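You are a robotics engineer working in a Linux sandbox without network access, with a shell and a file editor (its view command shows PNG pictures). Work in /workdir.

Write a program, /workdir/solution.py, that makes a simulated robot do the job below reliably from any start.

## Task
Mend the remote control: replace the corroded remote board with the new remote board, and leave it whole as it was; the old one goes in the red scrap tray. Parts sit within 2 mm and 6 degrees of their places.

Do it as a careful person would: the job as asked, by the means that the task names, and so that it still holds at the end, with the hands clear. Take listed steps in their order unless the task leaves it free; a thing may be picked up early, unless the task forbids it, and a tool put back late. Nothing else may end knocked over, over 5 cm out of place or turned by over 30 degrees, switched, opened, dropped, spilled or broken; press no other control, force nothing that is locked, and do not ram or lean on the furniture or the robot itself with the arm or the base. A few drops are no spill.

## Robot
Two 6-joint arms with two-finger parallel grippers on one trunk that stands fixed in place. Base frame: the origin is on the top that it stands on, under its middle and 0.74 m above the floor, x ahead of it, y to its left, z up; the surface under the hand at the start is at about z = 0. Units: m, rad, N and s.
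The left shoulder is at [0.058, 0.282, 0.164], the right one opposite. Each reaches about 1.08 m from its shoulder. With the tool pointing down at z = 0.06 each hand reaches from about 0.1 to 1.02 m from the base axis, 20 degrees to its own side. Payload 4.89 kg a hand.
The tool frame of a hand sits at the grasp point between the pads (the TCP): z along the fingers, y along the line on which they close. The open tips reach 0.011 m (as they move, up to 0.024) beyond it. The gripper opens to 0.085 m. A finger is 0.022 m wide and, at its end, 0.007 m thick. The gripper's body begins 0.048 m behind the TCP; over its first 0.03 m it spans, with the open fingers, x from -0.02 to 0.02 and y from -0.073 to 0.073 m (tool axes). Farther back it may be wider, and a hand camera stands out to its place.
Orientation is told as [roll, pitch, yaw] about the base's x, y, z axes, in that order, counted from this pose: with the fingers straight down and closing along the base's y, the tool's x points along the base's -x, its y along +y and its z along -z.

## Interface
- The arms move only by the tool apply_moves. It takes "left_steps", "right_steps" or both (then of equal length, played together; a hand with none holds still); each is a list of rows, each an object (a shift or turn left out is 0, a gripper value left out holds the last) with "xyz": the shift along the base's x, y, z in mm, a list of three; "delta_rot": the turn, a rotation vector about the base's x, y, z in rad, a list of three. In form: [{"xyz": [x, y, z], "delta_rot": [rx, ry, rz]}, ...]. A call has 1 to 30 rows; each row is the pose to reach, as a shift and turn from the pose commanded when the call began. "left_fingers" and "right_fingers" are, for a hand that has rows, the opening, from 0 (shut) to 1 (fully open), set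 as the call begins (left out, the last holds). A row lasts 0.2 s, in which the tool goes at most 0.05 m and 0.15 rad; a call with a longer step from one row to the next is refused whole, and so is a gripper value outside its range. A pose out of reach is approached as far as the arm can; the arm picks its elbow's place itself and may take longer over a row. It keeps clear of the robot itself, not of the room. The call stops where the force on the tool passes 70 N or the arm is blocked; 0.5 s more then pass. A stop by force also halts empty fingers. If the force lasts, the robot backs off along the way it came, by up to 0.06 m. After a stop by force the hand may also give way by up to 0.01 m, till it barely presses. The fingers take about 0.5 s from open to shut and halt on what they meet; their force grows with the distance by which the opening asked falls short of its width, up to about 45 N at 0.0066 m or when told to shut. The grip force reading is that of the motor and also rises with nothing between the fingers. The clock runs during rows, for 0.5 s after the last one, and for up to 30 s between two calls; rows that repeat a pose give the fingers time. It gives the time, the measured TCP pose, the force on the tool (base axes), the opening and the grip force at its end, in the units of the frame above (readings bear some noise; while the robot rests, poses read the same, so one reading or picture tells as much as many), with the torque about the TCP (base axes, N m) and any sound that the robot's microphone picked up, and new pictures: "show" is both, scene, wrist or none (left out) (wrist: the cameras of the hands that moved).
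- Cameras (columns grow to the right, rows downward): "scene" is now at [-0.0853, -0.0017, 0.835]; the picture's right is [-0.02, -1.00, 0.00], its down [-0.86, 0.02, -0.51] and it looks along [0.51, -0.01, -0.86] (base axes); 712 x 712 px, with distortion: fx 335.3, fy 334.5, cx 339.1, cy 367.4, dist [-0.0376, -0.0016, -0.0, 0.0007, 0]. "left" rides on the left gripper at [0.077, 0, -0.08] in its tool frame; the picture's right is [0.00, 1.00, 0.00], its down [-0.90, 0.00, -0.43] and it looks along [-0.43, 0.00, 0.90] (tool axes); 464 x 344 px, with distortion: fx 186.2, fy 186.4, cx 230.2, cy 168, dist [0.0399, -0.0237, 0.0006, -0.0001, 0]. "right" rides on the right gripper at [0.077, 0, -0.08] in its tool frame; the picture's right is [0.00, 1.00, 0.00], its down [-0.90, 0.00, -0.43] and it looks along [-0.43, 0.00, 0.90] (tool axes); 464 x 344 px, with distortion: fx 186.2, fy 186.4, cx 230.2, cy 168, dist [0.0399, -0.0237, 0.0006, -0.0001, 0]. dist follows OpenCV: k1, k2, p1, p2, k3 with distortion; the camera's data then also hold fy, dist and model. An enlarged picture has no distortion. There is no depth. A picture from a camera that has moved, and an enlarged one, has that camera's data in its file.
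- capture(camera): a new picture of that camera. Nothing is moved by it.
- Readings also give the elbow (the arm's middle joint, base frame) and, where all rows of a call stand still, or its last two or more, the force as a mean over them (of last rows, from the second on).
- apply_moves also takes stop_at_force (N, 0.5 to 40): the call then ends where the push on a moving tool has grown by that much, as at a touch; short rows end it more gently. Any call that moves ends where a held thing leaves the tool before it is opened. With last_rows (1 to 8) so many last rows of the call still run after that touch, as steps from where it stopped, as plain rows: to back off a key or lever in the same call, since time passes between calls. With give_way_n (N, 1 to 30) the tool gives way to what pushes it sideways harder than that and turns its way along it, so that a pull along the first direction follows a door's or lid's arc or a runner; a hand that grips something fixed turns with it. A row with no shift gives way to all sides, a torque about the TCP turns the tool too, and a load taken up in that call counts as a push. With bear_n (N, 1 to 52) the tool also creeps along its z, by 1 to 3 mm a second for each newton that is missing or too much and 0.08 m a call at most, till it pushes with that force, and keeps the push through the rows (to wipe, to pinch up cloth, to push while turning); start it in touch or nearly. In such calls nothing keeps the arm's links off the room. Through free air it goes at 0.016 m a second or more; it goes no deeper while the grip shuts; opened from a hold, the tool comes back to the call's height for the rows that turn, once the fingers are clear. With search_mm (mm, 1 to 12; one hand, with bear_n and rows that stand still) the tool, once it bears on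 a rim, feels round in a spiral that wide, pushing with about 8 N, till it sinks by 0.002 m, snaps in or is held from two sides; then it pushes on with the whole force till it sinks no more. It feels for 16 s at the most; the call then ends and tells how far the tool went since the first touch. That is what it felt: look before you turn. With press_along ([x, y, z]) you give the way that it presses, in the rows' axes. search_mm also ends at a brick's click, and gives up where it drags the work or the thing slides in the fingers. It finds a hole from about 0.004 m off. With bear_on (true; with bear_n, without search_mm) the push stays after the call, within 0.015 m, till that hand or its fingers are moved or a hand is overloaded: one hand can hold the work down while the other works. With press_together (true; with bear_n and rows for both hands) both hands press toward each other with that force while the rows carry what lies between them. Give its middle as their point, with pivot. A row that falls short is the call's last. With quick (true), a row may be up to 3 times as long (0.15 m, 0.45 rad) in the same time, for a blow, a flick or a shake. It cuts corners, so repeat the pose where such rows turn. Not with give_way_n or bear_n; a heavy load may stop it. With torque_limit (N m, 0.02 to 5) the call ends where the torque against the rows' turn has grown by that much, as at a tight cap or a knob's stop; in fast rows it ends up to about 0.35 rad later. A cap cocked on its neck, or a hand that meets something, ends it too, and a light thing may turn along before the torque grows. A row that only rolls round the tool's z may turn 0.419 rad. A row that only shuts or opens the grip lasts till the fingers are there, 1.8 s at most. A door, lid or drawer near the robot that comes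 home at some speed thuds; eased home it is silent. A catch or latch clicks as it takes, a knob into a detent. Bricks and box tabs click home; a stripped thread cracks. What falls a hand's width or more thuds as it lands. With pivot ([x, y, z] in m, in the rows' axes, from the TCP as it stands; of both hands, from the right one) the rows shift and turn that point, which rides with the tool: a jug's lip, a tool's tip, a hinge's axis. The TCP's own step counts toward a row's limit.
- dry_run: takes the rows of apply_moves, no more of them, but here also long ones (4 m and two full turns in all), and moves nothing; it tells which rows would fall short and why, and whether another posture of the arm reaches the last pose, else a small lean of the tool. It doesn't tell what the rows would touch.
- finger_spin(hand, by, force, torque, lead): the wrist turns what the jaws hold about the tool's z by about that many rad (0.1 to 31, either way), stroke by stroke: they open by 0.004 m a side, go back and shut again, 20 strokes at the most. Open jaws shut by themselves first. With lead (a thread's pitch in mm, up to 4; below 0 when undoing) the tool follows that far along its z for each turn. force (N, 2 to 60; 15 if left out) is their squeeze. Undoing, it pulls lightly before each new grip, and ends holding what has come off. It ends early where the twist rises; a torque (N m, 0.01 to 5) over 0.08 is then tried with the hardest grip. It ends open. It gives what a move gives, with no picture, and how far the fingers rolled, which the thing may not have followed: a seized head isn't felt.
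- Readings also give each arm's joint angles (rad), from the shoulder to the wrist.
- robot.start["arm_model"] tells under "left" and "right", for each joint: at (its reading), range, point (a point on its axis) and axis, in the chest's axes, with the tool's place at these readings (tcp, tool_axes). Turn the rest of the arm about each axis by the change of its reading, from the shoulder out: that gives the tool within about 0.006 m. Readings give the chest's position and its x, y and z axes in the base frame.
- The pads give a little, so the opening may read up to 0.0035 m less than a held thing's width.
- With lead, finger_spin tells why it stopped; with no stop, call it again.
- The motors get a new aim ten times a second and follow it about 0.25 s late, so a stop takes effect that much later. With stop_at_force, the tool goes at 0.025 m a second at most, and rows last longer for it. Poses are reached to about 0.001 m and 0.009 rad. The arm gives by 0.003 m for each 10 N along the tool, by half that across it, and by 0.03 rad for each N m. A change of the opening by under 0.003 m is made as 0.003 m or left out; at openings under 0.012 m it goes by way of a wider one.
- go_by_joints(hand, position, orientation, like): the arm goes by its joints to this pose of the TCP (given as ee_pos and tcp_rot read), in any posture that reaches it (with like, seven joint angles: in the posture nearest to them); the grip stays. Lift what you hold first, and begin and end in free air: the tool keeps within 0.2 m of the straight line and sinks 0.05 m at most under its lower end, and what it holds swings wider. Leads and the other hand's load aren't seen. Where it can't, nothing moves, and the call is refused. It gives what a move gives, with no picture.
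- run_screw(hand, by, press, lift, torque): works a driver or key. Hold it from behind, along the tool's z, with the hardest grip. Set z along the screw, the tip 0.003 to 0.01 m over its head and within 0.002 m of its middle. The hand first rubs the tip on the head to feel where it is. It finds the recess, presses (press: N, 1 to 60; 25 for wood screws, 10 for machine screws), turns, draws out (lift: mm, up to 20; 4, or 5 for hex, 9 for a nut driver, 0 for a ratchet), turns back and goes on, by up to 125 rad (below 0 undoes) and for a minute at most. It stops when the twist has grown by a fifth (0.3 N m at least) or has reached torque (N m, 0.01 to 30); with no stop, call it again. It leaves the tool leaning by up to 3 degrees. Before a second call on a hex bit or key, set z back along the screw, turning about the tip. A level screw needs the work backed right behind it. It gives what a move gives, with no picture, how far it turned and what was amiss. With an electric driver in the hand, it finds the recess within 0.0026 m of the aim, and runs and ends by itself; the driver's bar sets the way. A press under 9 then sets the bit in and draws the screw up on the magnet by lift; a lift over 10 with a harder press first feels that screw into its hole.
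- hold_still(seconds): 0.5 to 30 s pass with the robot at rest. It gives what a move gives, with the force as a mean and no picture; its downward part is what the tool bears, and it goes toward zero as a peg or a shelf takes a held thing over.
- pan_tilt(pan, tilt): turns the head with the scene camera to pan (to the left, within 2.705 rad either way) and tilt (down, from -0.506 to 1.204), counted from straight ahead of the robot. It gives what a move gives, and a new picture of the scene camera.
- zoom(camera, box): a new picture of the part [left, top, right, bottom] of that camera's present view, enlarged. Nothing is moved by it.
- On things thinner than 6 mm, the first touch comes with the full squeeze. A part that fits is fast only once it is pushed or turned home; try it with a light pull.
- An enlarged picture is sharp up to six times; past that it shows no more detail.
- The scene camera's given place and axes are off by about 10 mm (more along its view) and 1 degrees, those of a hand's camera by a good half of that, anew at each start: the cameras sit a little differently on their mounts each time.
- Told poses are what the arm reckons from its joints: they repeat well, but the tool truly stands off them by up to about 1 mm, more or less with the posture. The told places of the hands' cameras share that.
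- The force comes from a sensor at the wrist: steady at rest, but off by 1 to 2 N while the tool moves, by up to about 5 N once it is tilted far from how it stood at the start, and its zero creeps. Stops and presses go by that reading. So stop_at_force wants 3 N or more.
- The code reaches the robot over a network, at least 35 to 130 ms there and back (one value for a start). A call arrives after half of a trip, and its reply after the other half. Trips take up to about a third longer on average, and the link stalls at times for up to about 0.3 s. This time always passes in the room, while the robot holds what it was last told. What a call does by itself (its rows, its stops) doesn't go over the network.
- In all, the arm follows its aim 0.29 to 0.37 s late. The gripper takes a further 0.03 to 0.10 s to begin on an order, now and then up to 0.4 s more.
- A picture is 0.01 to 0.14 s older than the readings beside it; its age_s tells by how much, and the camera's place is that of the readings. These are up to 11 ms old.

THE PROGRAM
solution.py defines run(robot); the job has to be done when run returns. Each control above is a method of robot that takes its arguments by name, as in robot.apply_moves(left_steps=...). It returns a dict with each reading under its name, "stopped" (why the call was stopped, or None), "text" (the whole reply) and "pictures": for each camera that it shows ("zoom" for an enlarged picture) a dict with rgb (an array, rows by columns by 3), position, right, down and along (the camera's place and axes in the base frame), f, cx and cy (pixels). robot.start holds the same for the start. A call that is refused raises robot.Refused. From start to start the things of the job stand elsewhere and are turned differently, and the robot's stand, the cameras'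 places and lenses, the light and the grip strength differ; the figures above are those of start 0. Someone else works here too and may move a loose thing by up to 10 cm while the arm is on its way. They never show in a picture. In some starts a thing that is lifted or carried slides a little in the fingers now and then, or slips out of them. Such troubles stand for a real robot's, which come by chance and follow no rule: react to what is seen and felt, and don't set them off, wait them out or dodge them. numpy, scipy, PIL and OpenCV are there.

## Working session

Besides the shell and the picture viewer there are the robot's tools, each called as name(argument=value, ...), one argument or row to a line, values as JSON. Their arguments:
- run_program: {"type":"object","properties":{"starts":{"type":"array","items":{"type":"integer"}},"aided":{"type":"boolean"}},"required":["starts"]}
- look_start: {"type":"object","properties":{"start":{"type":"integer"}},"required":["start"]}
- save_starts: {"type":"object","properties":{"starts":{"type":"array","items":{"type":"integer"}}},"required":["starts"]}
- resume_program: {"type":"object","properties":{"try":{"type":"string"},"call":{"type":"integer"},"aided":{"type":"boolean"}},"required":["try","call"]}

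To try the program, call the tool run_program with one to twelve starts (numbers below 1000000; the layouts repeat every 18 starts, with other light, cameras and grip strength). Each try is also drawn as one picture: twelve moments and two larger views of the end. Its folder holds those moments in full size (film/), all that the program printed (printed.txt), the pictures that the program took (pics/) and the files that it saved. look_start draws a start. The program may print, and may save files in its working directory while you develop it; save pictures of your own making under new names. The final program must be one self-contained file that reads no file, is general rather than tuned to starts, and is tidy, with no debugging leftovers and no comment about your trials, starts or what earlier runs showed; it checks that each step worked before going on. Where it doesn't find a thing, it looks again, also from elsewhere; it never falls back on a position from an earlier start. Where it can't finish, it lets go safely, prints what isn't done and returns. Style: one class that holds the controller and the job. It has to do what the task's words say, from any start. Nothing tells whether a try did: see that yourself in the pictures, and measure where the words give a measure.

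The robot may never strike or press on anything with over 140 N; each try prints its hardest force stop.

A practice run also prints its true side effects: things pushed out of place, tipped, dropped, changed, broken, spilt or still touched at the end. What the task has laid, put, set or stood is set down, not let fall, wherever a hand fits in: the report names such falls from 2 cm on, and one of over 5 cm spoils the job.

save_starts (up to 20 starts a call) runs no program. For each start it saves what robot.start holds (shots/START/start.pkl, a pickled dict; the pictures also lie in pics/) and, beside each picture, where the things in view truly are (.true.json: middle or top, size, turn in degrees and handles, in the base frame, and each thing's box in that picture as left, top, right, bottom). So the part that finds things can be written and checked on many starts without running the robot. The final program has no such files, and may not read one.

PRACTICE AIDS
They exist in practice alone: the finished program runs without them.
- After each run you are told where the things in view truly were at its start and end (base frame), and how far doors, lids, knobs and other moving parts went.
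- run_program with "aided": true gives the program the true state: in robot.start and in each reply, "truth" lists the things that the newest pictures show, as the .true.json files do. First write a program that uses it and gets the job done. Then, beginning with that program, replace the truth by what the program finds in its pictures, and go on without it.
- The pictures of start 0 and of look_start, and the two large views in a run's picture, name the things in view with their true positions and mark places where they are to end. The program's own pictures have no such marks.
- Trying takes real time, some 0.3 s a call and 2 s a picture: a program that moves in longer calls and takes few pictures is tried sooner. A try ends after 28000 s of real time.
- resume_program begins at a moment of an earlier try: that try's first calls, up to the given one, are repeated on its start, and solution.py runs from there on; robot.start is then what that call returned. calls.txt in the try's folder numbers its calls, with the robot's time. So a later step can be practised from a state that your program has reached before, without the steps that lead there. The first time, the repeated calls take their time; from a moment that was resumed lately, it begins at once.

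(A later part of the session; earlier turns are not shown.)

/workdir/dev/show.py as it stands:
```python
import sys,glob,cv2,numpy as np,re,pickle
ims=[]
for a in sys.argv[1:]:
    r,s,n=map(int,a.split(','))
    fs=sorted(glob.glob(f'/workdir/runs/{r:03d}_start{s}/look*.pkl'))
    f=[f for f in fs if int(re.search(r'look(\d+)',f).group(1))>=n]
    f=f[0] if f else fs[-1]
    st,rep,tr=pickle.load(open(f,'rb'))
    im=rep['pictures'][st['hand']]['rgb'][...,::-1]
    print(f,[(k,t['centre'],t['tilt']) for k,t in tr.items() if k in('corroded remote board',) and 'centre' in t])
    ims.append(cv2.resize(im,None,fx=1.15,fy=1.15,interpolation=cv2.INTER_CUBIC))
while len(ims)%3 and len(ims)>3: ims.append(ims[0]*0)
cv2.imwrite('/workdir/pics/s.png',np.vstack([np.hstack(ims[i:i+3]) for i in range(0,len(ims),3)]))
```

run_program(
  starts=[18,19,20,21,23,24,25,26,27,31,32,34],
  aided=true,
)

```text
start 18: the program ran to its end; ended at 918 s after 611 calls; force stops 0; side effects: none; picture: runs/054_start18/film.png
truly, at the start (base frame, m): remote body middle [0.224, 0.053, 0.02], turned -93.0 degrees; new remote board middle [0.362, -0.109, 0.016], turned -91.0 degrees; rubber keypad middle [0.225, 0.073, 0.032], turned -93.0 degrees; face plate middle [0.225, 0.073, 0.026], turned -93.0 degrees; red scrap tray top [0.335, 0.116, 0.011], turned -8.0 degrees; remote control leaflet middle [0.573, 0.038, 0.133], turned -91.0 degrees; scrap tray middle [0.335, 0.116, 0.016], turned 172.0 degrees
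truly, at the end (base frame, m): remote body middle [0.215, 0.056, 0.02], turned -90.0 degrees; new remote board middle [0.215, 0.077, 0.026], turned -90.0 degrees; rubber keypad middle [0.215, 0.076, 0.032], turned -90.0 degrees; face plate middle [0.215, 0.076, 0.026], turned -89.0 degrees; corroded remote board middle [0.348, 0.212, 0.012], turned -134.0 degrees; red scrap tray top [0.368, 0.209, 0.011], turned -46.0 degrees; blue t-shirt middle [0.454, 0.701, 0.046], its own corners (two of the hem, then the upper outer ends) [[0.411, 0.603, 0.002], [0.43, 0.635, 0.001], [0.494, 0.605, 0.03], [0.479, 0.605, 0.004]], the middle of its top edge [0.475, 0.76, 0.079], 13% lying open; scrap tray middle [0.368, 0.209, 0.016], turned 134.0 degrees
<face plate 0.27 #81> <keypad 0.95 #146> <old board 0.85 #198> <new board 0.13 #226> [on the new board.] [needed a better grip.] <keypad 0.41 #321> [be pushed clear first.] [be pushed clear first.] [be pushed clear first.] [be pushed clear first.] [be pushed clear first.] [be pushed clear first.] [as the tool got.] [be pushed clear first.] [needed a better grip.] <face plate 0.78 #538> [short of its seat.] [in the scrap tray.]

start 19: the program ran to its end; ended at 961 s after 593 calls; force stops 0; side effects: none; picture: runs/054_start19/film.png
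truly, at the start (base frame, m): remote body middle [0.338, 0.059, 0.02], turned -130.0 degrees; new remote board middle [0.386, -0.205, 0.016], turned -98.0 degrees; rubber keypad middle [0.351, 0.074, 0.032], turned -130.0 degrees; face plate middle [0.351, 0.074, 0.026], turned -130.0 degrees; red scrap tray top [0.381, 0.22, 0.011], turned 82.0 degrees; remote control leaflet middle [0.625, 0.015, 0.133], turned -90.0 degrees; scrap tray middle [0.381, 0.22, 0.016], turned -98.0 degrees
truly, at the end (base frame, m): remote body middle [0.376, 0.058, 0.02], turned -148.0 degrees; new remote board middle [0.393, 0.069, 0.026], turned -148.0 degrees; rubber keypad middle [0.393, 0.068, 0.032], turned -148.0 degrees; face plate middle [0.393, 0.069, 0.026], turned -148.0 degrees; corroded remote board middle [0.381, 0.22, 0.012], turned -8.0 degrees; red scrap tray top [0.381, 0.22, 0.011], turned 82.0 degrees; blue t-shirt middle [0.504, 0.651, 0.046], its own corners (two of the hem, then the upper outer ends) [[0.461, 0.553, 0.002], [0.48, 0.585, 0.001], [0.544, 0.555, 0.03], [0.529, 0.555, 0.004]], the middle of its top edge [0.525, 0.71, 0.079], 13% lying open; scrap tray middle [0.381, 0.22, 0.016], turned -98.0 degrees
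<face plate 0.49 #71> <keypad 0.35 #141> <old board 0.31 #194> [something on its way.] [as the tool got.] [something on its way.] [be pushed clear first.] [something on its way.] [something on its way.] [as the tool got.] [as the tool got.] <new board 0.48 #419> <keypad 0.96 #487> <face plate 0.50 #542> [in the scrap tray.]

start 20: the program ran to its end; ended at 700 s after 416 calls; force stops 0; side effects: none; picture: runs/054_start20/film.png
truly, at the start (base frame, m): remote body middle [0.237, 0.111, 0.02], turned -45.0 degrees; new remote board middle [0.338, -0.135, 0.016], turned -87.0 degrees; rubber keypad middle [0.223, 0.126, 0.032], turned -45.0 degrees; face plate middle [0.223, 0.126, 0.026], turned -45.0 degrees; red scrap tray top [0.252, 0.281, 0.011], turned 93.0 degrees; remote control leaflet middle [0.516, 0.052, 0.133], turned -88.0 degrees; blue t-shirt middle [0.404, 0.701, 0.046], its own corners (two of the hem, then the upper outer ends) [[0.361, 0.603, 0.002], [0.38, 0.635, 0.001], [0.444, 0.605, 0.03], [0.429, 0.605, 0.004]], the middle of its top edge [0.425, 0.76, 0.079], 13% lying open; job board middle [0.253, 0.071, 0.008], turned -87.0 degrees; scrap tray middle [0.252, 0.281, 0.016], turned -87.0 degrees
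truly, at the end (base frame, m): remote body middle [0.236, 0.111, 0.02], turned -45.0 degrees; new remote board middle [0.223, 0.125, 0.026], turned -45.0 degrees; rubber keypad middle [0.222, 0.125, 0.032], turned -45.0 degrees; face plate middle [0.222, 0.125, 0.026], turned -44.0 degrees; corroded remote board middle [0.257, 0.28, 0.012], turned 3.0 degrees; red scrap tray top [0.252, 0.281, 0.011], turned 93.0 degrees; blue t-shirt middle [0.404, 0.701, 0.046], its own corners (two of the hem, then the upper outer ends) [[0.361, 0.603, 0.002], [0.38, 0.635, 0.001], [0.444, 0.605, 0.03], [0.429, 0.605, 0.004]], the middle of its top edge [0.425, 0.76, 0.079], 13% lying open; scrap tray middle [0.252, 0.281, 0.016], turned -87.0 degrees
<face plate 0.38 #67> <keypad 0.11 #132> <old board 0.61 #188> <new board 0.10 #252> <keypad 0.46 #312> <face plate 0.07 #367> [in the scrap tray.]

start 21: the program ran to its end; ended at 292 s after 141 calls; force stops 0; side effects: none; picture: runs/054_start21/film.png
truly, at the start (base frame, m): remote body middle [0.297, -0.048, 0.02], turned -70.0 degrees; new remote board middle [0.428, -0.211, 0.016], turned -88.0 degrees; rubber keypad middle [0.29, -0.03, 0.032], turned -70.0 degrees; face plate middle [0.29, -0.03, 0.026], turned -70.0 degrees; red scrap tray top [0.345, 0.206, 0.011], turned 92.0 degrees; remote control leaflet middle [0.608, 0.041, 0.133], turned -91.0 degrees; scrap tray middle [0.345, 0.206, 0.016], turned -88.0 degrees; job board middle [0.344, -0.005, 0.008], turned -88.0 degrees
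truly, at the end (base frame, m): remote body middle [0.296, -0.049, 0.02], turned -71.0 degrees; new remote board middle [0.428, -0.211, 0.016], turned -88.0 degrees; rubber keypad middle [0.29, -0.029, 0.032], turned -71.0 degrees; face plate middle [0.265, -0.085, 0.032], turned -74.0 degrees; corroded remote board middle [0.29, -0.03, 0.026], turned -71.0 degrees; red scrap tray top [0.345, 0.206, 0.011], turned 92.0 degrees; blue t-shirt middle [0.503, 0.652, 0.046], its own corners (two of the hem, then the upper outer ends) [[0.461, 0.553, 0.002], [0.479, 0.585, 0.001], [0.543, 0.555, 0.03], [0.529, 0.555, 0.004]], the middle of its top edge [0.525, 0.71, 0.079], 13% lying open; scrap tray middle [0.345, 0.206, 0.016], turned -88.0 degrees
<face plate 0.24 #75> [find the face plate.]

start 23: the program ran to its end; ended at 1021 s after 606 calls; force stops 0; side effects: none; picture: runs/054_start23/film.png
truly, at the start (base frame, m): remote body middle [0.317, 0.098, 0.02], turned -82.0 degrees; new remote board middle [0.383, -0.136, 0.016], turned -89.0 degrees; rubber keypad middle [0.314, 0.118, 0.032], turned -82.0 degrees; face plate middle [0.314, 0.118, 0.026], turned -82.0 degrees; red scrap tray top [0.308, 0.282, 0.011], turned 91.0 degrees; remote control leaflet middle [0.548, 0.092, 0.133], turned -91.0 degrees; blue t-shirt middle [0.454, 0.701, 0.046], its own corners (two of the hem, then the upper outer ends) [[0.411, 0.603, 0.002], [0.43, 0.635, 0.001], [0.494, 0.605, 0.03], [0.479, 0.605, 0.004]], the middle of its top edge [0.475, 0.76, 0.079], 13% lying open; job board middle [0.303, 0.072, 0.008], turned -89.0 degrees; scrap tray middle [0.308, 0.282, 0.016], turned -89.0 degrees
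truly, at the end (base frame, m): remote body middle [0.316, 0.099, 0.02], turned -82.0 degrees; new remote board middle [0.314, 0.118, 0.026], turned -82.0 degrees; rubber keypad middle [0.314, 0.119, 0.032], turned -82.0 degrees; face plate middle [0.286, 0.062, 0.032], turned -81.0 degrees; corroded remote board middle [0.308, 0.284, 0.012], turned 1.0 degrees; red scrap tray top [0.308, 0.283, 0.011], turned 91.0 degrees; scrap tray middle [0.308, 0.283, 0.016], turned -89.0 degrees; blue t-shirt middle [0.454, 0.701, 0.046], its own corners (two of the hem, then the upper outer ends) [[0.411, 0.603, 0.002], [0.43, 0.635, 0.001], [0.494, 0.605, 0.03], [0.479, 0.605, 0.004]], the middle of its top edge [0.475, 0.76, 0.079], 13% lying open; remote control leaflet middle [0.548, 0.092, 0.133], turned -91.0 degrees
<face plate 0.95 #73> <keypad 0.94 #143> [something on its way.] [something on its way.] [as the tool got.] [be pushed clear first.] <old board 0.28 #244> [needed a better grip.] [longer where it was.] <new board 0.33 #360> [needed a better grip.] <keypad 0.37 #497> <face plate 0.87 #554> [find the face plate.]

start 24: the program ran to its end; ended at 847 s after 515 calls; force stops 0; side effects: none; picture: runs/054_start24/film.png
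truly, at the start (base frame, m): remote body middle [0.332, -0.004, 0.02], turned -103.0 degrees; new remote board middle [0.406, -0.196, 0.016], turned -90.0 degrees; rubber keypad middle [0.337, 0.016, 0.032], turned -103.0 degrees; face plate middle [0.337, 0.016, 0.026], turned -103.0 degrees; red scrap tray top [0.342, 0.224, 0.011], turned 90.0 degrees; remote control leaflet middle [0.598, 0.077, 0.133], turned -85.0 degrees; scrap tray middle [0.342, 0.224, 0.016], turned -90.0 degrees; blue t-shirt middle [0.504, 0.651, 0.046], its own corners (two of the hem, then the upper outer ends) [[0.461, 0.553, 0.002], [0.48, 0.585, 0.001], [0.544, 0.555, 0.03], [0.529, 0.555, 0.004]], the middle of its top edge [0.525, 0.71, 0.079], 13% lying open; job board middle [0.332, 0.014, 0.008], turned -90.0 degrees
truly, at the end (base frame, m): remote body middle [0.332, -0.004, 0.02], turned -103.0 degrees; new remote board middle [0.337, 0.015, 0.026], turned -103.0 degrees; rubber keypad middle [0.337, 0.016, 0.032], turned -103.0 degrees; face plate middle [0.336, 0.015, 0.026], turned -102.0 degrees; corroded remote board middle [0.342, 0.226, 0.012], turned 0.0 degrees; red scrap tray top [0.342, 0.224, 0.011], turned 90.0 degrees; blue t-shirt middle [0.504, 0.651, 0.046], its own corners (two of the hem, then the upper outer ends) [[0.461, 0.553, 0.002], [0.48, 0.585, 0.001], [0.544, 0.555, 0.03], [0.529, 0.555, 0.004]], the middle of its top edge [0.525, 0.71, 0.079], 13% lying open; scrap tray middle [0.342, 0.224, 0.016], turned -90.0 degrees; remote control leaflet middle [0.598, 0.077, 0.133], turned -85.0 degrees
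<face plate 0.75 #73> <keypad 0.45 #141> <old board 0.84 #196> <new board 0.20 #266> [on the new board.] [needed a better grip.] <keypad 0.34 #369> <face plate 0.72 #453> [in the scrap tray.]

start 25: the program ran to its end; ended at 785 s after 457 calls; force stops 0; side effects: none; picture: runs/054_start25/film.png
truly, at the start (base frame, m): remote body middle [0.284, 0.037, 0.02], turned -124.0 degrees; new remote board middle [0.364, -0.142, 0.016], turned -92.0 degrees; rubber keypad middle [0.295, 0.054, 0.032], turned -124.0 degrees; face plate middle [0.295, 0.054, 0.026], turned -124.0 degrees; red scrap tray top [0.31, 0.28, 0.011], turned 88.0 degrees; remote control leaflet middle [0.544, -0.043, 0.133], turned -92.0 degrees; scrap tray middle [0.31, 0.28, 0.016], turned -92.0 degrees; blue t-shirt middle [0.454, 0.701, 0.046], its own corners (two of the hem, then the upper outer ends) [[0.411, 0.603, 0.002], [0.43, 0.635, 0.001], [0.494, 0.605, 0.03], [0.479, 0.605, 0.004]], the middle of its top edge [0.475, 0.76, 0.079], 13% lying open; job board middle [0.295, 0.07, 0.008], turned -92.0 degrees
truly, at the end (base frame, m): remote body middle [0.289, 0.032, 0.02], turned -127.0 degrees; new remote board middle [0.301, 0.048, 0.026], turned -127.0 degrees; rubber keypad middle [0.301, 0.049, 0.032], turned -126.0 degrees; face plate middle [0.301, 0.048, 0.026], turned -127.0 degrees; corroded remote board middle [0.311, 0.28, 0.012], turned -2.0 degrees; red scrap tray top [0.31, 0.28, 0.011], turned 88.0 degrees; scrap tray middle [0.31, 0.28, 0.016], turned -92.0 degrees; blue t-shirt middle [0.454, 0.701, 0.046], its own corners (two of the hem, then the upper outer ends) [[0.411, 0.603, 0.002], [0.43, 0.635, 0.001], [0.494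, 0.605, 0.03], [0.479, 0.605, 0.004]], the middle of its top edge [0.475, 0.76, 0.079], 13% lying open
<face plate 0.22 #74> <keypad 0.60 #144> <old board 0.72 #207> <new board 0.74 #276> [something on its way.] [something on its way.] <face plate 0.80 #404> [in the scrap tray.]

start 26: the program ran to its end; ended at 716 s after 453 calls; force stops 0; side effects: none; picture: runs/054_start26/film.png
truly, at the start (base frame, m): remote body middle [0.259, -0.012, 0.02], turned -90.0 degrees; new remote board middle [0.396, -0.209, 0.016], turned -94.0 degrees; rubber keypad middle [0.259, 0.008, 0.032], turned -90.0 degrees; face plate middle [0.259, 0.008, 0.026], turned -90.0 degrees; red scrap tray top [0.36, 0.214, 0.011], turned 86.0 degrees; remote control leaflet middle [0.625, -0.076, 0.133], turned -90.0 degrees; scrap tray middle [0.36, 0.214, 0.016], turned -94.0 degrees; job board middle [0.336, 0.006, 0.008], turned -94.0 degrees
truly, at the end (base frame, m): remote body middle [0.26, -0.012, 0.02], turned -90.0 degrees; new remote board middle [0.261, 0.007, 0.026], turned -90.0 degrees; rubber keypad middle [0.26, 0.008, 0.032], turned -90.0 degrees; face plate middle [0.26, 0.008, 0.026], turned -90.0 degrees; corroded remote board middle [0.361, 0.214, 0.012], turned -4.0 degrees; red scrap tray top [0.36, 0.214, 0.011], turned 86.0 degrees; blue t-shirt middle [0.504, 0.651, 0.046], its own corners (two of the hem, then the upper outer ends) [[0.461, 0.553, 0.002], [0.48, 0.585, 0.001], [0.544, 0.555, 0.03], [0.529, 0.555, 0.004]], the middle of its top edge [0.525, 0.71, 0.079], 13% lying open; scrap tray middle [0.36, 0.214, 0.016], turned -94.0 degrees
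<face plate 0.78 #75> <keypad 0.71 #141> <old board 0.76 #200> <new board 1.00 #263> [needed a better grip.] <keypad 0.87 #345> <face plate 0.23 #401> [in the scrap tray.]

start 27: the program ran to its end; ended at 676 s after 428 calls; force stops 0; side effects: none; picture: runs/054_start27/film.png
truly, at the start (base frame, m): remote body middle [0.305, 0.049, 0.02], turned -116.0 degrees; new remote board middle [0.423, -0.212, 0.016], turned -90.0 degrees; rubber keypad middle [0.314, 0.067, 0.032], turned -116.0 degrees; face plate middle [0.314, 0.067, 0.026], turned -116.0 degrees; red scrap tray top [0.356, 0.208, 0.011], turned 90.0 degrees; remote control leaflet middle [0.619, 0.057, 0.133], turned -89.0 degrees; job board middle [0.347, -0.002, 0.008], turned -90.0 degrees; blue t-shirt middle [0.504, 0.651, 0.046], its own corners (two of the hem, then the upper outer ends) [[0.461, 0.553, 0.002], [0.48, 0.585, 0.001], [0.544, 0.555, 0.03], [0.529, 0.555, 0.004]], the middle of its top edge [0.525, 0.71, 0.079], 13% lying open
truly, at the end (base frame, m): remote body middle [0.304, 0.05, 0.02], turned -115.0 degrees; new remote board middle [0.313, 0.068, 0.026], turned -115.0 degrees; rubber keypad middle [0.312, 0.068, 0.032], turned -115.0 degrees; face plate middle [0.313, 0.068, 0.026], turned -116.0 degrees; corroded remote board middle [0.356, 0.208, 0.012], turned 0.0 degrees; red scrap tray top [0.356, 0.208, 0.011], turned 90.0 degrees; blue t-shirt middle [0.504, 0.651, 0.046], its own corners (two of the hem, then the upper outer ends) [[0.461, 0.553, 0.002], [0.48, 0.585, 0.001], [0.544, 0.555, 0.03], [0.529, 0.555, 0.004]], the middle of its top edge [0.525, 0.71, 0.079], 13% lying open; scrap tray middle [0.356, 0.208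, 0.016], turned -90.0 degrees
<keypad 0.52 #125> <old board 0.16 #181> [as the tool got.] [as the tool got.] <keypad 0.30 #313> <face plate 0.90 #367> [in the scrap tray.]

start 31: the program ran to its end; ended at 624 s after 436 calls; force stops 0; side effects: none; picture: runs/054_start31/film.png
truly, at the start (base frame, m): remote body middle [0.264, 0.095, 0.02], turned -46.0 degrees; new remote board middle [0.317, -0.149, 0.016], turned -92.0 degrees; rubber keypad middle [0.25, 0.109, 0.032], turned -46.0 degrees; face plate middle [0.25, 0.109, 0.026], turned -46.0 degrees; red scrap tray top [0.265, 0.273, 0.011], turned 88.0 degrees; remote control leaflet middle [0.506, 0.125, 0.133], turned -91.0 degrees; scrap tray middle [0.265, 0.273, 0.016], turned -92.0 degrees; blue t-shirt middle [0.404, 0.701, 0.046], its own corners (two of the hem, then the upper outer ends) [[0.361, 0.603, 0.002], [0.38, 0.635, 0.001], [0.444, 0.605, 0.03], [0.429, 0.605, 0.004]], the middle of its top edge [0.425, 0.76, 0.079], 13% lying open
truly, at the end (base frame, m): remote body middle [0.263, 0.095, 0.02], turned -46.0 degrees; new remote board middle [0.317, -0.149, 0.016], turned -92.0 degrees; rubber keypad middle [0.242, -0.146, 0.02], turned -92.0 degrees; face plate middle [0.164, -0.144, 0.013], turned -92.0 degrees; corroded remote board middle [0.162, 0.221, 0.008], turned -7.0 degrees; red scrap tray top [0.265, 0.276, 0.011], turned 87.0 degrees; remote control leaflet middle [0.506, 0.125, 0.133], turned -91.0 degrees; blue t-shirt middle [0.404, 0.701, 0.046], its own corners (two of the hem, then the upper outer ends) [[0.361, 0.603, 0.002], [0.38, 0.635, 0.001], [0.444, 0.605, 0.03], [0.429, 0.605, 0.004]], the middle of its top edge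 [0.425, 0.76, 0.079], 13% lying open; scrap tray middle [0.265, 0.276, 0.016], turned -93.0 degrees
<keypad 0.92 #135> <old board 0.57 #190> [as the tool got.] [as the tool got.] [as the tool got.] [be pushed clear first.] [hand cannot reach there.] [hand cannot reach there.] [hand cannot reach there.] [be pushed clear first.] [hand cannot reach there.] [hand cannot reach there.] [hand cannot reach there.] [hand cannot reach there.] [hand cannot reach there.] [in the scrap tray.]

start 32: the program ran to its end; ended at 764 s after 459 calls; force stops 0; side effects: none; picture: runs/054_start32/film.png
truly, at the start (base frame, m): remote body middle [0.299, -0.008, 0.02], turned -88.0 degrees; new remote board middle [0.444, -0.156, 0.016], turned -86.0 degrees; rubber keypad middle [0.298, 0.012, 0.032], turned -88.0 degrees; face plate middle [0.298, 0.012, 0.026], turned -88.0 degrees; red scrap tray top [0.347, 0.258, 0.011], turned 94.0 degrees; remote control leaflet middle [0.617, 0.072, 0.133], turned -89.0 degrees; scrap tray middle [0.347, 0.258, 0.016], turned -86.0 degrees; job board middle [0.353, 0.048, 0.008], turned -86.0 degrees
truly, at the end (base frame, m): remote body middle [0.303, -0.019, 0.02], turned -88.0 degrees; new remote board middle [0.352, -0.06, 0.008], turned -86.0 degrees; rubber keypad middle [0.372, -0.172, 0.02], turned -85.0 degrees; face plate middle [0.299, -0.193, 0.013], turned -86.0 degrees; corroded remote board middle [0.349, 0.235, 0.012], turned 0.0 degrees; red scrap tray top [0.349, 0.248, 0.011], turned 94.0 degrees; scrap tray middle [0.349, 0.248, 0.016], turned -86.0 degrees; blue t-shirt middle [0.504, 0.701, 0.046], its own corners (two of the hem, then the upper outer ends) [[0.461, 0.603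, 0.002], [0.48, 0.635, 0.001], [0.544, 0.605, 0.03], [0.529, 0.605, 0.004]], the middle of its top edge [0.525, 0.76, 0.079], 13% lying open; remote control leaflet middle [0.617, 0.072, 0.133], turned -89.0 degrees
<face plate 0.90 #72> <keypad 0.94 #140> <old board 0.95 #202> <new board 0.86 #230> [be pushed clear first.] [be pushed clear first.] [be pushed clear first.] [be pushed clear first.] [be pushed clear first.] [be pushed clear first.] [be pushed clear first.] [be pushed clear first.] [be pushed clear first.] [be pushed clear first.] [be pushed clear first.] [be pushed clear first.] [be pushed clear first.] [fit the new board.]

start 34: the program ran to its end; ended at 728 s after 446 calls; force stops 0; side effects: none; picture: runs/054_start34/film.png
truly, at the start (base frame, m): remote body middle [0.313, 0.115, 0.02], turned -62.0 degrees; new remote board middle [0.346, -0.143, 0.016], turned -92.0 degrees; rubber keypad middle [0.304, 0.133, 0.032], turned -62.0 degrees; face plate middle [0.304, 0.133, 0.026], turned -62.0 degrees; red scrap tray top [0.292, 0.278, 0.011], turned 88.0 degrees; remote control leaflet middle [0.556, -0.015, 0.133], turned -87.0 degrees; blue t-shirt middle [0.454, 0.701, 0.046], its own corners (two of the hem, then the upper outer ends) [[0.411, 0.603, 0.002], [0.43, 0.635, 0.001], [0.494, 0.605, 0.03], [0.479, 0.605, 0.004]], the middle of its top edge [0.475, 0.76, 0.079], 13% lying open; scrap tray middle [0.292, 0.278, 0.016], turned -92.0 degrees; job board middle [0.277, 0.068, 0.008], turned -92.0 degrees
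truly, at the end (base frame, m): remote body middle [0.314, 0.116, 0.02], turned -62.0 degrees; new remote board middle [0.305, 0.134, 0.026], turned -62.0 degrees; rubber keypad middle [0.305, 0.134, 0.032], turned -62.0 degrees; face plate middle [0.305, 0.134, 0.026], turned -62.0 degrees; corroded remote board middle [0.292, 0.277, 0.012], turned -2.0 degrees; red scrap tray top [0.292, 0.278, 0.011], turned 88.0 degrees; blue t-shirt middle [0.454, 0.701, 0.046], its own corners (two of the hem, then the upper outer ends) [[0.411, 0.603, 0.002], [0.43, 0.635, 0.001], [0.494, 0.605, 0.03], [0.479, 0.605, 0.004]], the middle of its top edge [0.475, 0.76, 0.079], 13% lying open; scrap tray middle [0.292, 0.278, 0.016], turned -92.0 degrees
<face plate 0.22 #73> [be pushed clear first.] <keypad 0.17 #157> <old board 0.15 #208> <new board 0.31 #273> <keypad 0.76 #333> <face plate 0.27 #390> [in the scrap tray.]
```

```bash
cd /workdir; sed -i "s/if k in('corroded remote board',) and 'centre' in t/if 'centre' in t and 2<t.get('tilt',0) and k in TN/; s/^ims=\[\]/ims=[]; TN=('face plate','rubber keypad','corroded remote board','new remote board','remote body')/" dev/show.py; python3 dev/show.py 54,21,76 54,23,555 54,31,191 54,32,231 54,18,322 54,19,195
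```

```text
/workdir/runs/054_start21/look081.pkl [('face plate', [0.265, -0.085, 0.032], 90)]
/workdir/runs/054_start23/look560.pkl [('face plate', [0.286, 0.062, 0.032], 90)]
/workdir/runs/054_start31/look196.pkl []
/workdir/runs/054_start32/look236.pkl []
/workdir/runs/054_start18/look327.pkl []
/workdir/runs/054_start19/look200.pkl []
```

View /workdir/pics/s.png

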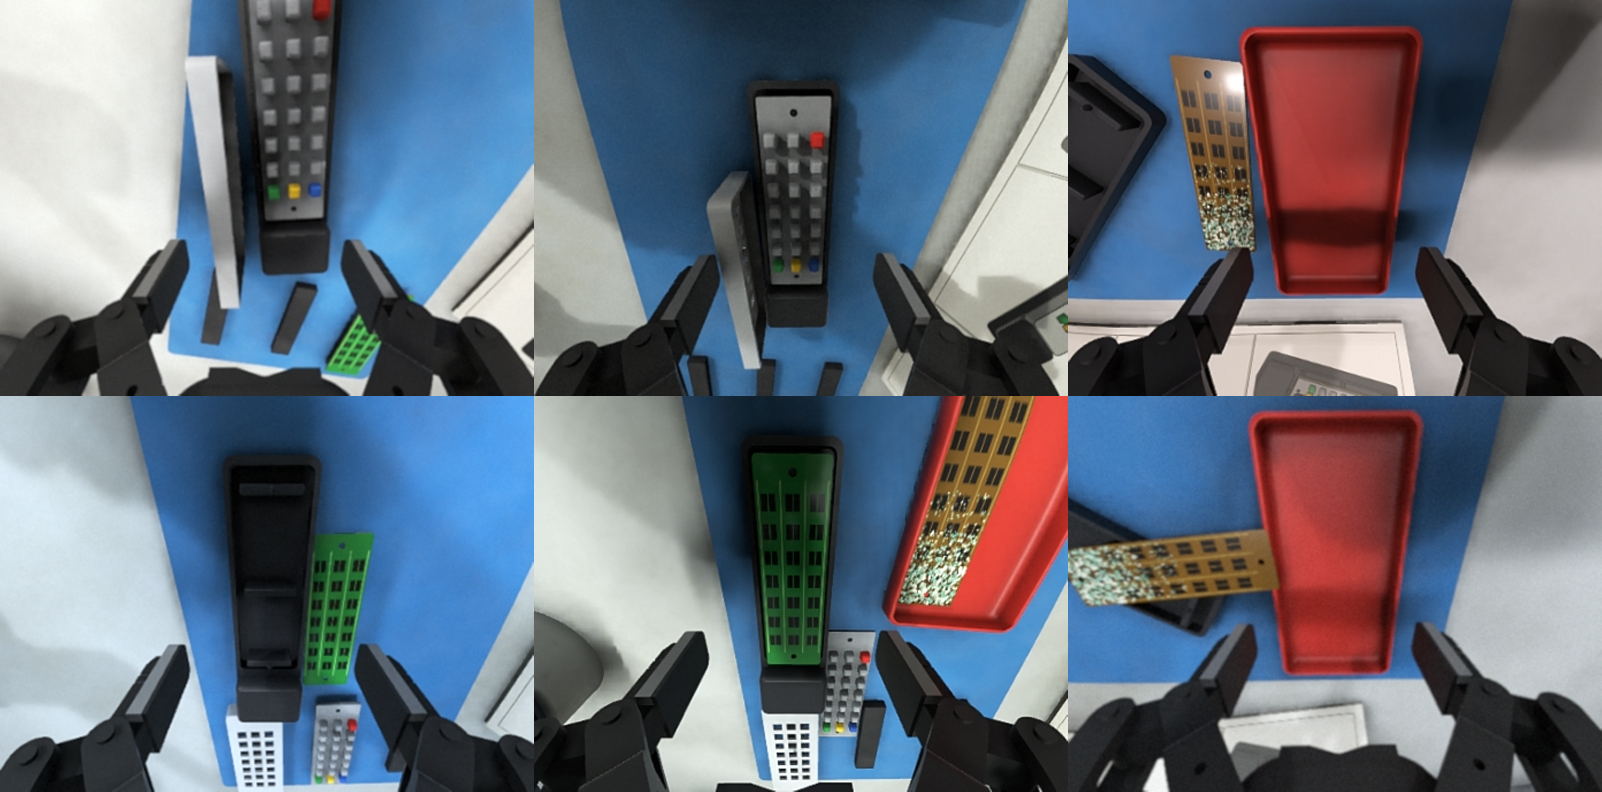

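```bash
cd /workdir; echo 32; awk '/#230 /,/#330 /' runs/054_start32/log.txt | cut -c1-160 | grep -B1 "ACCEPT.*new board\|force': 5" | grep -v "^--\|show" | head -36; echo 18;  awk '/#321 /,/#470 /' runs/054_start18/log.txt | cut -c1-160 | grep  "ACCEPT.*keypad\|force': 5"  | head -24
```

```text
32
 ACCEPT [1.0, 0.3, 0.29] new board at [349.3 -17.2   6.2] yaw -86.6 tilt 0.6 | ERR xy [0.3 0.8] z -0.8 yaw 0.4 (tilt 0, age 0)
  #246 416s l n2 [0.3444, 0.0628, 0.032] [0.0, 0.002, -1.508] F[-0.3, 0.0, 0.2] w0.0 g27.9  
  #247 419s l n10 [0.3466, 0.0289, 0.0321] [0.0, 0.002, -1.508] F[-0.8, 0.2, -0.2] w0.0 g27.0 {'stop_at_force': 5} 
 ACCEPT [0.77, 0.29, 0.29, 0.77] new board at [350.7 -46.1   6.2] yaw -86.2 tilt 0.5 | ERR xy [0.7 0.9] z -0.8 yaw -0.2 (tilt 0, age 0)
  #263 445s l n2 [0.3454, 0.0335, 0.0322] [-0.002, -0.002, -1.508] F[0.5, 0.6, 0.7] w0.0 g25.2  
  #264 446s l n10 [0.3452, 0.0278, 0.0321] [-0.002, -0.002, -1.508] F[-0.5, -0.2, 0.2] w0.0 g25.0 {'stop_at_force': 5} ['stopped in row 4 (left hand): the force
 ACCEPT [0.77, 0.29, 0.29, 0.77] new board at [350.5 -47.5   6.1] yaw -85.9 tilt 0.6 | ERR xy [0.5 0.5] z -0.9 yaw 0.1 (tilt 0, age 0)
  #279 472s l n2 [0.3447, 0.0325, 0.032] [0.003, -0.002, -1.499] F[-0.1, -0.2, -0.2] w0.0 g27.2  
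  #280 473s l n10 [0.3457, 0.0272, 0.0321] [0.003, -0.004, -1.499] F[0.1, 0.0, 0.0] w0.0 g28.5 {'stop_at_force': 5} ['stopped in row 4 (left hand): the force on
 ACCEPT [0.77, 0.29, 0.29, 0.77] new board at [350.5 -48.6   5.9] yaw -85.7 tilt 0.7 | ERR xy [0.5 1.4] z -1.1 yaw 0.3 (tilt 0, age 0)
  #301 505s l n2 [0.3449, 0.0315, 0.0319] [-0.001, 0.006, -1.49] F[-0.6, 0.3, 0.0] w0.0 g27.6  
  #302 507s l n10 [0.3443, 0.0258, 0.0315] [-0.001, 0.006, -1.49] F[-0.1, 0.2, 0.7] w0.0 g27.3 {'stop_at_force': 5} ['stopped in row 4 (left hand): the force on
 ACCEPT [0.74, 0.29, 0.29, 0.74] new board at [350.7 -50.4   5.9] yaw -85.5 tilt 0.7 | ERR xy [0.7 0.6] z -1.1 yaw 0.5 (tilt 0, age 0)
  #317 532s l n2 [0.3447, 0.0294, 0.0323] [0.004, -0.002, -1.492] F[0.3, 0.0, 0.1] w0.0 g27.9  
  #318 533s l n10 [0.3444, 0.024, 0.032] [0.004, -0.002, -1.492] F[-0.1, 0.2, 0.1] w0.0 g28.2 {'stop_at_force': 5} ['stopped in row 4 (left hand): the force on 
 ACCEPT [0.74, 0.29, 0.29, 0.74] new board at [350.6 -50.7   6.1] yaw -85.4 tilt 0.6 | ERR xy [0.6 1.3] z -0.9 yaw 0.6 (tilt 0, age 0)
18
 ACCEPT [0.83, 0.21, 0.14] keypad at [258.7 -44.4   6.4] yaw -93.3 tilt 0.6 | ERR xy [-0.3 -0.4] z -0.6 yaw -0.3 (tilt 0, age 0)
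  #338 515s l n10 [0.2615, 0.0011, 0.0311] [-0.003, 0.0, -1.627] F[0.5, 1.0, 0.0] w0.0 g30.9 {'stop_at_force': 5} 
 ACCEPT [0.88, 0.15, 0.15] keypad at [257.1 -75.6   6.3] yaw -93.4 tilt 0.8 | ERR xy [-0.9 -0.6] z -0.7 yaw -0.4 (tilt 0, age 0)
  #354 540s l n10 [0.2543, -0.1215, 0.0312] [-0.004, 0.007, -1.627] F[0.4, 0.0, -0.2] w0.0 g30.8 {'stop_at_force': 5} 
 ACCEPT [0.88, 0.16, 0.14] keypad at [258.5 -46.3   6.2] yaw -93.4 tilt 0.6 | ERR xy [-0.5 -0.3] z -0.8 yaw -0.4 (tilt 0, age 0)
  #370 565s l n10 [0.2554, -0.0922, 0.0306] [0.0, -0.003, -1.633] F[0.6, 0.3, 0.0] w0.0 g28.3 {'stop_at_force': 5} 
 ACCEPT [0.8, 0.17, 0.15] keypad at [259.8 -17.2   6.4] yaw -93.7 tilt 0.4 | ERR xy [-1.2 -0.2] z -0.6 yaw 0.3 (tilt 0, age 0)
  #390 594s l n10 [0.2557, -0.0635, 0.0315] [0.0, -0.001, -1.637] F[-0.1, -0.6, 0.0] w0.0 g27.8 {'stop_at_force': 5} 
 ACCEPT [0.71, 0.25, 0.16, 0.72] keypad at [260.1  11.7  10.4] yaw -93.3 tilt 3.3 | ERR xy [-0.9 -0.3] z 3.4 yaw 0.7 (tilt 0, age 0)
  #406 620s l n10 [0.2571, -0.0348, 0.0309] [0.002, 0.0, -1.629] F[0.1, -0.5, 0.6] w0.0 g27.9 {'stop_at_force': 5} 
 ACCEPT [0.75, 0.26, 0.17, 0.75] keypad at [260.4  40.6   6.5] yaw -93.4 tilt 0.5 | ERR xy [-0.6 -0.4] z -0.5 yaw -0.4 (tilt 0, age 0)
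  #422 648s l n30 [0.2619, 0.0746, 0.0309] [0.004, -0.003, -1.626] F[0.3, 0.0, -0.4] w0.0 g30.2 {'stop_at_force': 5} 
 ACCEPT [0.91, 0.25, 0.2] keypad at [257.3 150.1   6.9] yaw -89.5 tilt 0.3 | ERR xy [-0.7 -0.9] z -0.1 yaw -0.5 (tilt 0, age 0)
 ACCEPT [0.95, 0.25, 0.19] keypad at [257.5 150.2   6.5] yaw -89.5 tilt 0.4 | ERR xy [-0.5 -0.8] z -0.5 yaw -0.5 (tilt 0, age 0)
  #451 690s l n10 [0.2579, 0.1042, 0.0308] [0.0, 0.003, -1.557] F[0.0, 0.0, -0.4] w0.0 g28.0 {'stop_at_force': 5} 
 ACCEPT [0.86, 0.18, 0.15] keypad at [256.8 179.6   6.8] yaw -89.5 tilt 0.2 | ERR xy [-1.2 -0.4] z -0.2 yaw -0.5 (tilt 0, age 0)
 ACCEPT [0.79, 0.32, 0.17] keypad at [256.7 178.8   6.9] yaw -89.4 tilt 0.2 | ERR xy [-1.3 -1.2] z -0.1 yaw -0.4 (tilt 0, age 0)
```

```bash
cd /workdir; awk '/#194 /,/#300 /' runs/054_start19/log.txt | cut -c1-170 | grep -B1 "ACCEPT.*old board\|force': 5\|Trying" | grep -v "^--\|show" | head -36; echo; awk '/#190 /,/#290 /' runs/054_start31/log.txt | cut -c1-170 | grep -B1 "ACCEPT.*old board\|force': 5\|Trying" | grep -v "^--\|show" | head -36
```

```text
  #196 337s l n1 [0.3597, 0.1181, 0.0679] [-0.003, 0.0, -1.626] F[-0.1, -0.4, 0.0] w0.044 g0.2  
Trying again to put the old board in the scrap tray: the old board slipped out of the fingers.
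 ACCEPT [0.8, 0.3, 0.27, 0.8] old board at [358.8 117.9  23.2] yaw -93.1 tilt 0.2 | ERR xy [-0.2 -1.1] z -1.8 yaw -0.1 (tilt 0, age 0)
 ACCEPT [0.82, 0.28, 0.27] old board at [358.8 118.   23.5] yaw -93.1 tilt 0.4 | ERR xy [-0.2 -1. ] z -1.5 yaw -0.1 (tilt 0, age 0)
 ACCEPT [0.84, 0.27, 0.26] old board at [359.  118.1  23.3] yaw -93.0 tilt 0.7 | ERR xy [ 0.  -0.9] z -1.7 yaw -0.0 (tilt 0, age 0)
  #214 366s l n5 [0.3594, 0.1177, 0.0459] [0.005, -0.003, -1.627] F[-0.8, -3.0, 4.9] w0.0464 g0.8 {'stop_at_force': 7} 
Trying again to put the old board in the scrap tray: the hand met something on its way.
 ACCEPT [0.81, 0.28, 0.27] old board at [359.7 117.7  23.6] yaw -92.9 tilt 0.3 | ERR xy [-0.3 -1.3] z -1.4 yaw 0.1 (tilt 0, age 0)
 ACCEPT [0.79, 0.28, 0.27, 0.81] old board at [359.6 117.8  23.7] yaw -92.9 tilt 0.3 | ERR xy [-0.4 -1.2] z -1.3 yaw 0.1 (tilt 0, age 0)
 ACCEPT [0.84, 0.27, 0.25] old board at [359.7 117.8  23.5] yaw -92.9 tilt 0.7 | ERR xy [-0.3 -1.2] z -1.5 yaw 0.1 (tilt 0, age 0)
  #233 396s l n5 [0.3596, 0.1178, 0.0461] [0.007, 0.001, -1.62] F[-1.0, -0.2, 1.3] w0.046 g0.0 {'stop_at_force': 7} ['stopped in row 5 (left hand): the force on the tool 
Trying again to put the old board in the scrap tray: stopped in row 5 (left hand): the force on the tool changed by as much as was asked; the commanded pose now lies on t
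 ACCEPT [0.8, 0.28, 0.27] old board at [360.3 117.9  23.6] yaw -92.6 tilt 0.2 | ERR xy [-0.7 -0.1] z -1.4 yaw 0.4 (tilt 0, age 0)
 ACCEPT [0.8, 0.28, 0.27, 0.8] old board at [360.5 117.9  23.6] yaw -92.6 tilt 0.1 | ERR xy [-0.5 -0.1] z -1.4 yaw 0.4 (tilt 0, age 0)
 ACCEPT [0.87, 0.28, 0.26] old board at [360.5 117.7  23.6] yaw -92.6 tilt 0.4 | ERR xy [-0.5 -0.3] z -1.4 yaw 0.4 (tilt 0, age 0)
  #253 428s l n5 [0.3615, 0.1325, 0.046] [0.009, 0.0, -1.612] F[-0.3, 0.6, 6.2] w0.0464 g1.5 {'stop_at_force': 7} 
Trying again to put the old board in the scrap tray: the hand met something on its way.
 ACCEPT [0.79, 0.28, 0.27, 0.79] old board at [360.4 117.8  23.7] yaw -92.5 tilt 0.4 | ERR xy [-0.6 -0.2] z -1.3 yaw 0.5 (tilt 0, age 0)
 ACCEPT [0.8, 0.28, 0.27] old board at [360.3 118.   23.7] yaw -92.6 tilt 0.6 | ERR xy [-0.7 -0. ] z -1.3 yaw 0.4 (tilt 0, age 0)
  #274 464s l n6 [0.3267, 0.1194, 0.042] [-0.004, 0.0, -0.045] F[-0.3, 0.0, -0.4] w0.0499 g0.0 {'stop_at_force': 4} 
  #275 468s l n25 [0.3866, 0.1164, 0.042] [-0.004, 0.0, -0.045] F[0.1, -0.3, -0.3] w0.0499 g0.1 {'stop_at_force': 5} ['stopped in row 18 (left hand): the force on the too
  #277 471s l n6 [0.3832, 0.1171, 0.0801] [-0.004, 0.0, -0.045] F[-0.2, -0.2, -0.3] w0.0499 g0.0  
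Trying again to put the old board in the scrap tray: the old board had to be pushed clear first.
 ACCEPT [0.77, 0.27, 0.25, 0.79] old board at [418.8 111.9  23.4] yaw -92.7 tilt 0.2 | ERR xy [-0.2 -0.1] z -1.6 yaw 0.3 (tilt 0, age 0)
 ACCEPT [0.82, 0.27, 0.25] old board at [418.6 111.7  23.6] yaw -92.8 tilt 0.3 | ERR xy [-0.4 -0.3] z -1.4 yaw 0.2 (tilt 0, age 0)
 ACCEPT [0.85, 0.27, 0.25] old board at [418.7 111.7  23. ] yaw -92.6 tilt 0.6 | ERR xy [-0.3 -0.3] z -2.0 yaw 0.4 (tilt 0, age 0)
  #298 502s l n6 [0.4191, 0.0967, 0.046] [0.005, -0.004, -1.616] F[0.0, 1.2, 5.8] w0.0464 g0.8 {'stop_at_force': 7} 
Trying again to put the old board in the scrap tray: the hand met something on its way.

  #192 304s l n1 [0.2576, 0.2029, 0.0694] [-0.005, 0.002, -0.366] F[-0.3, -0.6, -0.2] w0.044 g0.0  
Trying again to put the old board in the scrap tray: the old board slipped out of the fingers.
 ACCEPT [0.32, 0.28, 0.24, 0.32] old board at [252.1 200.6   5.7] yaw -7.6 tilt 0.4 | ERR xy [0.1 0.6] z -1.3 yaw 0.4 (tilt 0, age 0)
 ACCEPT [0.86, 0.28, 0.27] old board at [251.5 200.8   6.1] yaw -7.5 tilt 0.6 | ERR xy [-0.5  0.8] z -0.9 yaw 0.5 (tilt 0, age 0)
  #208 326s l n5 [0.2657, 0.1989, 0.0411] [0.002, -0.002, -0.132] F[0.6, 0.1, 0.6] w0.0459 g0.0 {'stop_at_force': 7} ['stopped in row 5 (left hand): the force on the tool
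Trying again to put the old board in the scrap tray: stopped in row 5 (left hand): the force on the tool changed by as much as was asked; the commanded pose now lies on t
 ACCEPT [0.87, 0.28, 0.26] old board at [251.9 201.1   5.9] yaw -7.5 tilt 0.5 | ERR xy [-0.1  1.1] z -1.1 yaw 0.5 (tilt 0, age 0)
 ACCEPT [0.87, 0.28, 0.26] old board at [251.6 200.9   6.1] yaw -7.4 tilt 0.5 | ERR xy [-0.4  0.9] z -0.9 yaw 0.6 (tilt 0, age 0)
  #224 348s l n5 [0.2663, 0.1991, 0.0412] [0.0, -0.002, -0.129] F[0.1, 0.0, 0.9] w0.0465 g0.1 {'stop_at_force': 7} ['stopped in row 5 (left hand): the force on the tool c
Trying again to put the old board in the scrap tray: stopped in row 5 (left hand): the force on the tool changed by as much as was asked; the commanded pose now lies on t
 ACCEPT [0.87, 0.28, 0.26] old board at [251.8 200.9   6.3] yaw -7.5 tilt 0.6 | ERR xy [-0.2  0.9] z -0.7 yaw 0.5 (tilt 0, age 0)
 ACCEPT [0.86, 0.31, 0.27] old board at [251.7 200.9   6.4] yaw -7.5 tilt 0.5 | ERR xy [-0.3  0.9] z -0.6 yaw 0.5 (tilt 0, age 0)
  #240 370s l n5 [0.2808, 0.1969, 0.0409] [0.002, -0.002, -0.131] F[0.1, 0.4, 1.1] w0.0465 g0.6 {'stop_at_force': 7} ['stopped in row 5 (left hand): the force on the tool
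Trying again to put the old board in the scrap tray: stopped in row 5 (left hand): the force on the tool changed by as much as was asked; the commanded pose now lies on t
 ACCEPT [0.87, 0.28, 0.27] old board at [252.  200.9   6.1] yaw -7.4 tilt 0.4 | ERR xy [-0.   0.9] z -0.9 yaw 0.6 (tilt 0, age 0)
 ACCEPT [0.87, 0.28, 0.26] old board at [251.8 201.    6. ] yaw -7.4 tilt 0.6 | ERR xy [-0.2  1. ] z -1.0 yaw 0.6 (tilt 0, age 0)
  #258 395s l n2 [0.3314, 0.1905, 0.0319] [0.0, 0.005, -0.131] F[-0.2, 0.3, 0.2] w0.0 g30.1  
  #259 401s l n25 [0.2377, 0.2029, 0.0319] [0.0, 0.005, -0.131] F[0.2, 0.3, -0.2] w0.0 g28.3 {'stop_at_force': 5} 
  #261 404s l n8 [0.2403, 0.2021, 0.0798] [0.0, 0.005, -0.131] F[-0.1, -0.2, -0.7] w0.0 g30.7  
Trying again to put the old board in the scrap tray: the old board had to be pushed clear first.
 ACCEPT [0.79, 0.29, 0.26, 0.82] old board at [160.9 212.6   5.8] yaw -7.3 tilt 0.2 | ERR xy [-1.1  0.6] z -1.2 yaw -0.3 (tilt 0, age 0)
 ACCEPT [0.79, 0.26, 0.26, 0.79] old board at [160.9 212.7   5.9] yaw -7.2 tilt 0.5 | ERR xy [-1.1  0.7] z -1.1 yaw -0.2 (tilt 0, age 0)
  #280 427s l n3 [0.142, 0.2147, 0.0796] [0.003, 0.001, -0.125] F[0.3, 0.1, -0.3] w0.0465 g0.0  
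Trying again to put the old board in the scrap tray: the hand cannot reach there.
 ACCEPT [0.79, 0.26, 0.26, 0.79] old board at [161.  212.5   6. ] yaw -7.3 tilt 0.5 | ERR xy [-1.   0.5] z -1.0 yaw -0.3 (tilt 0, age 0)
```

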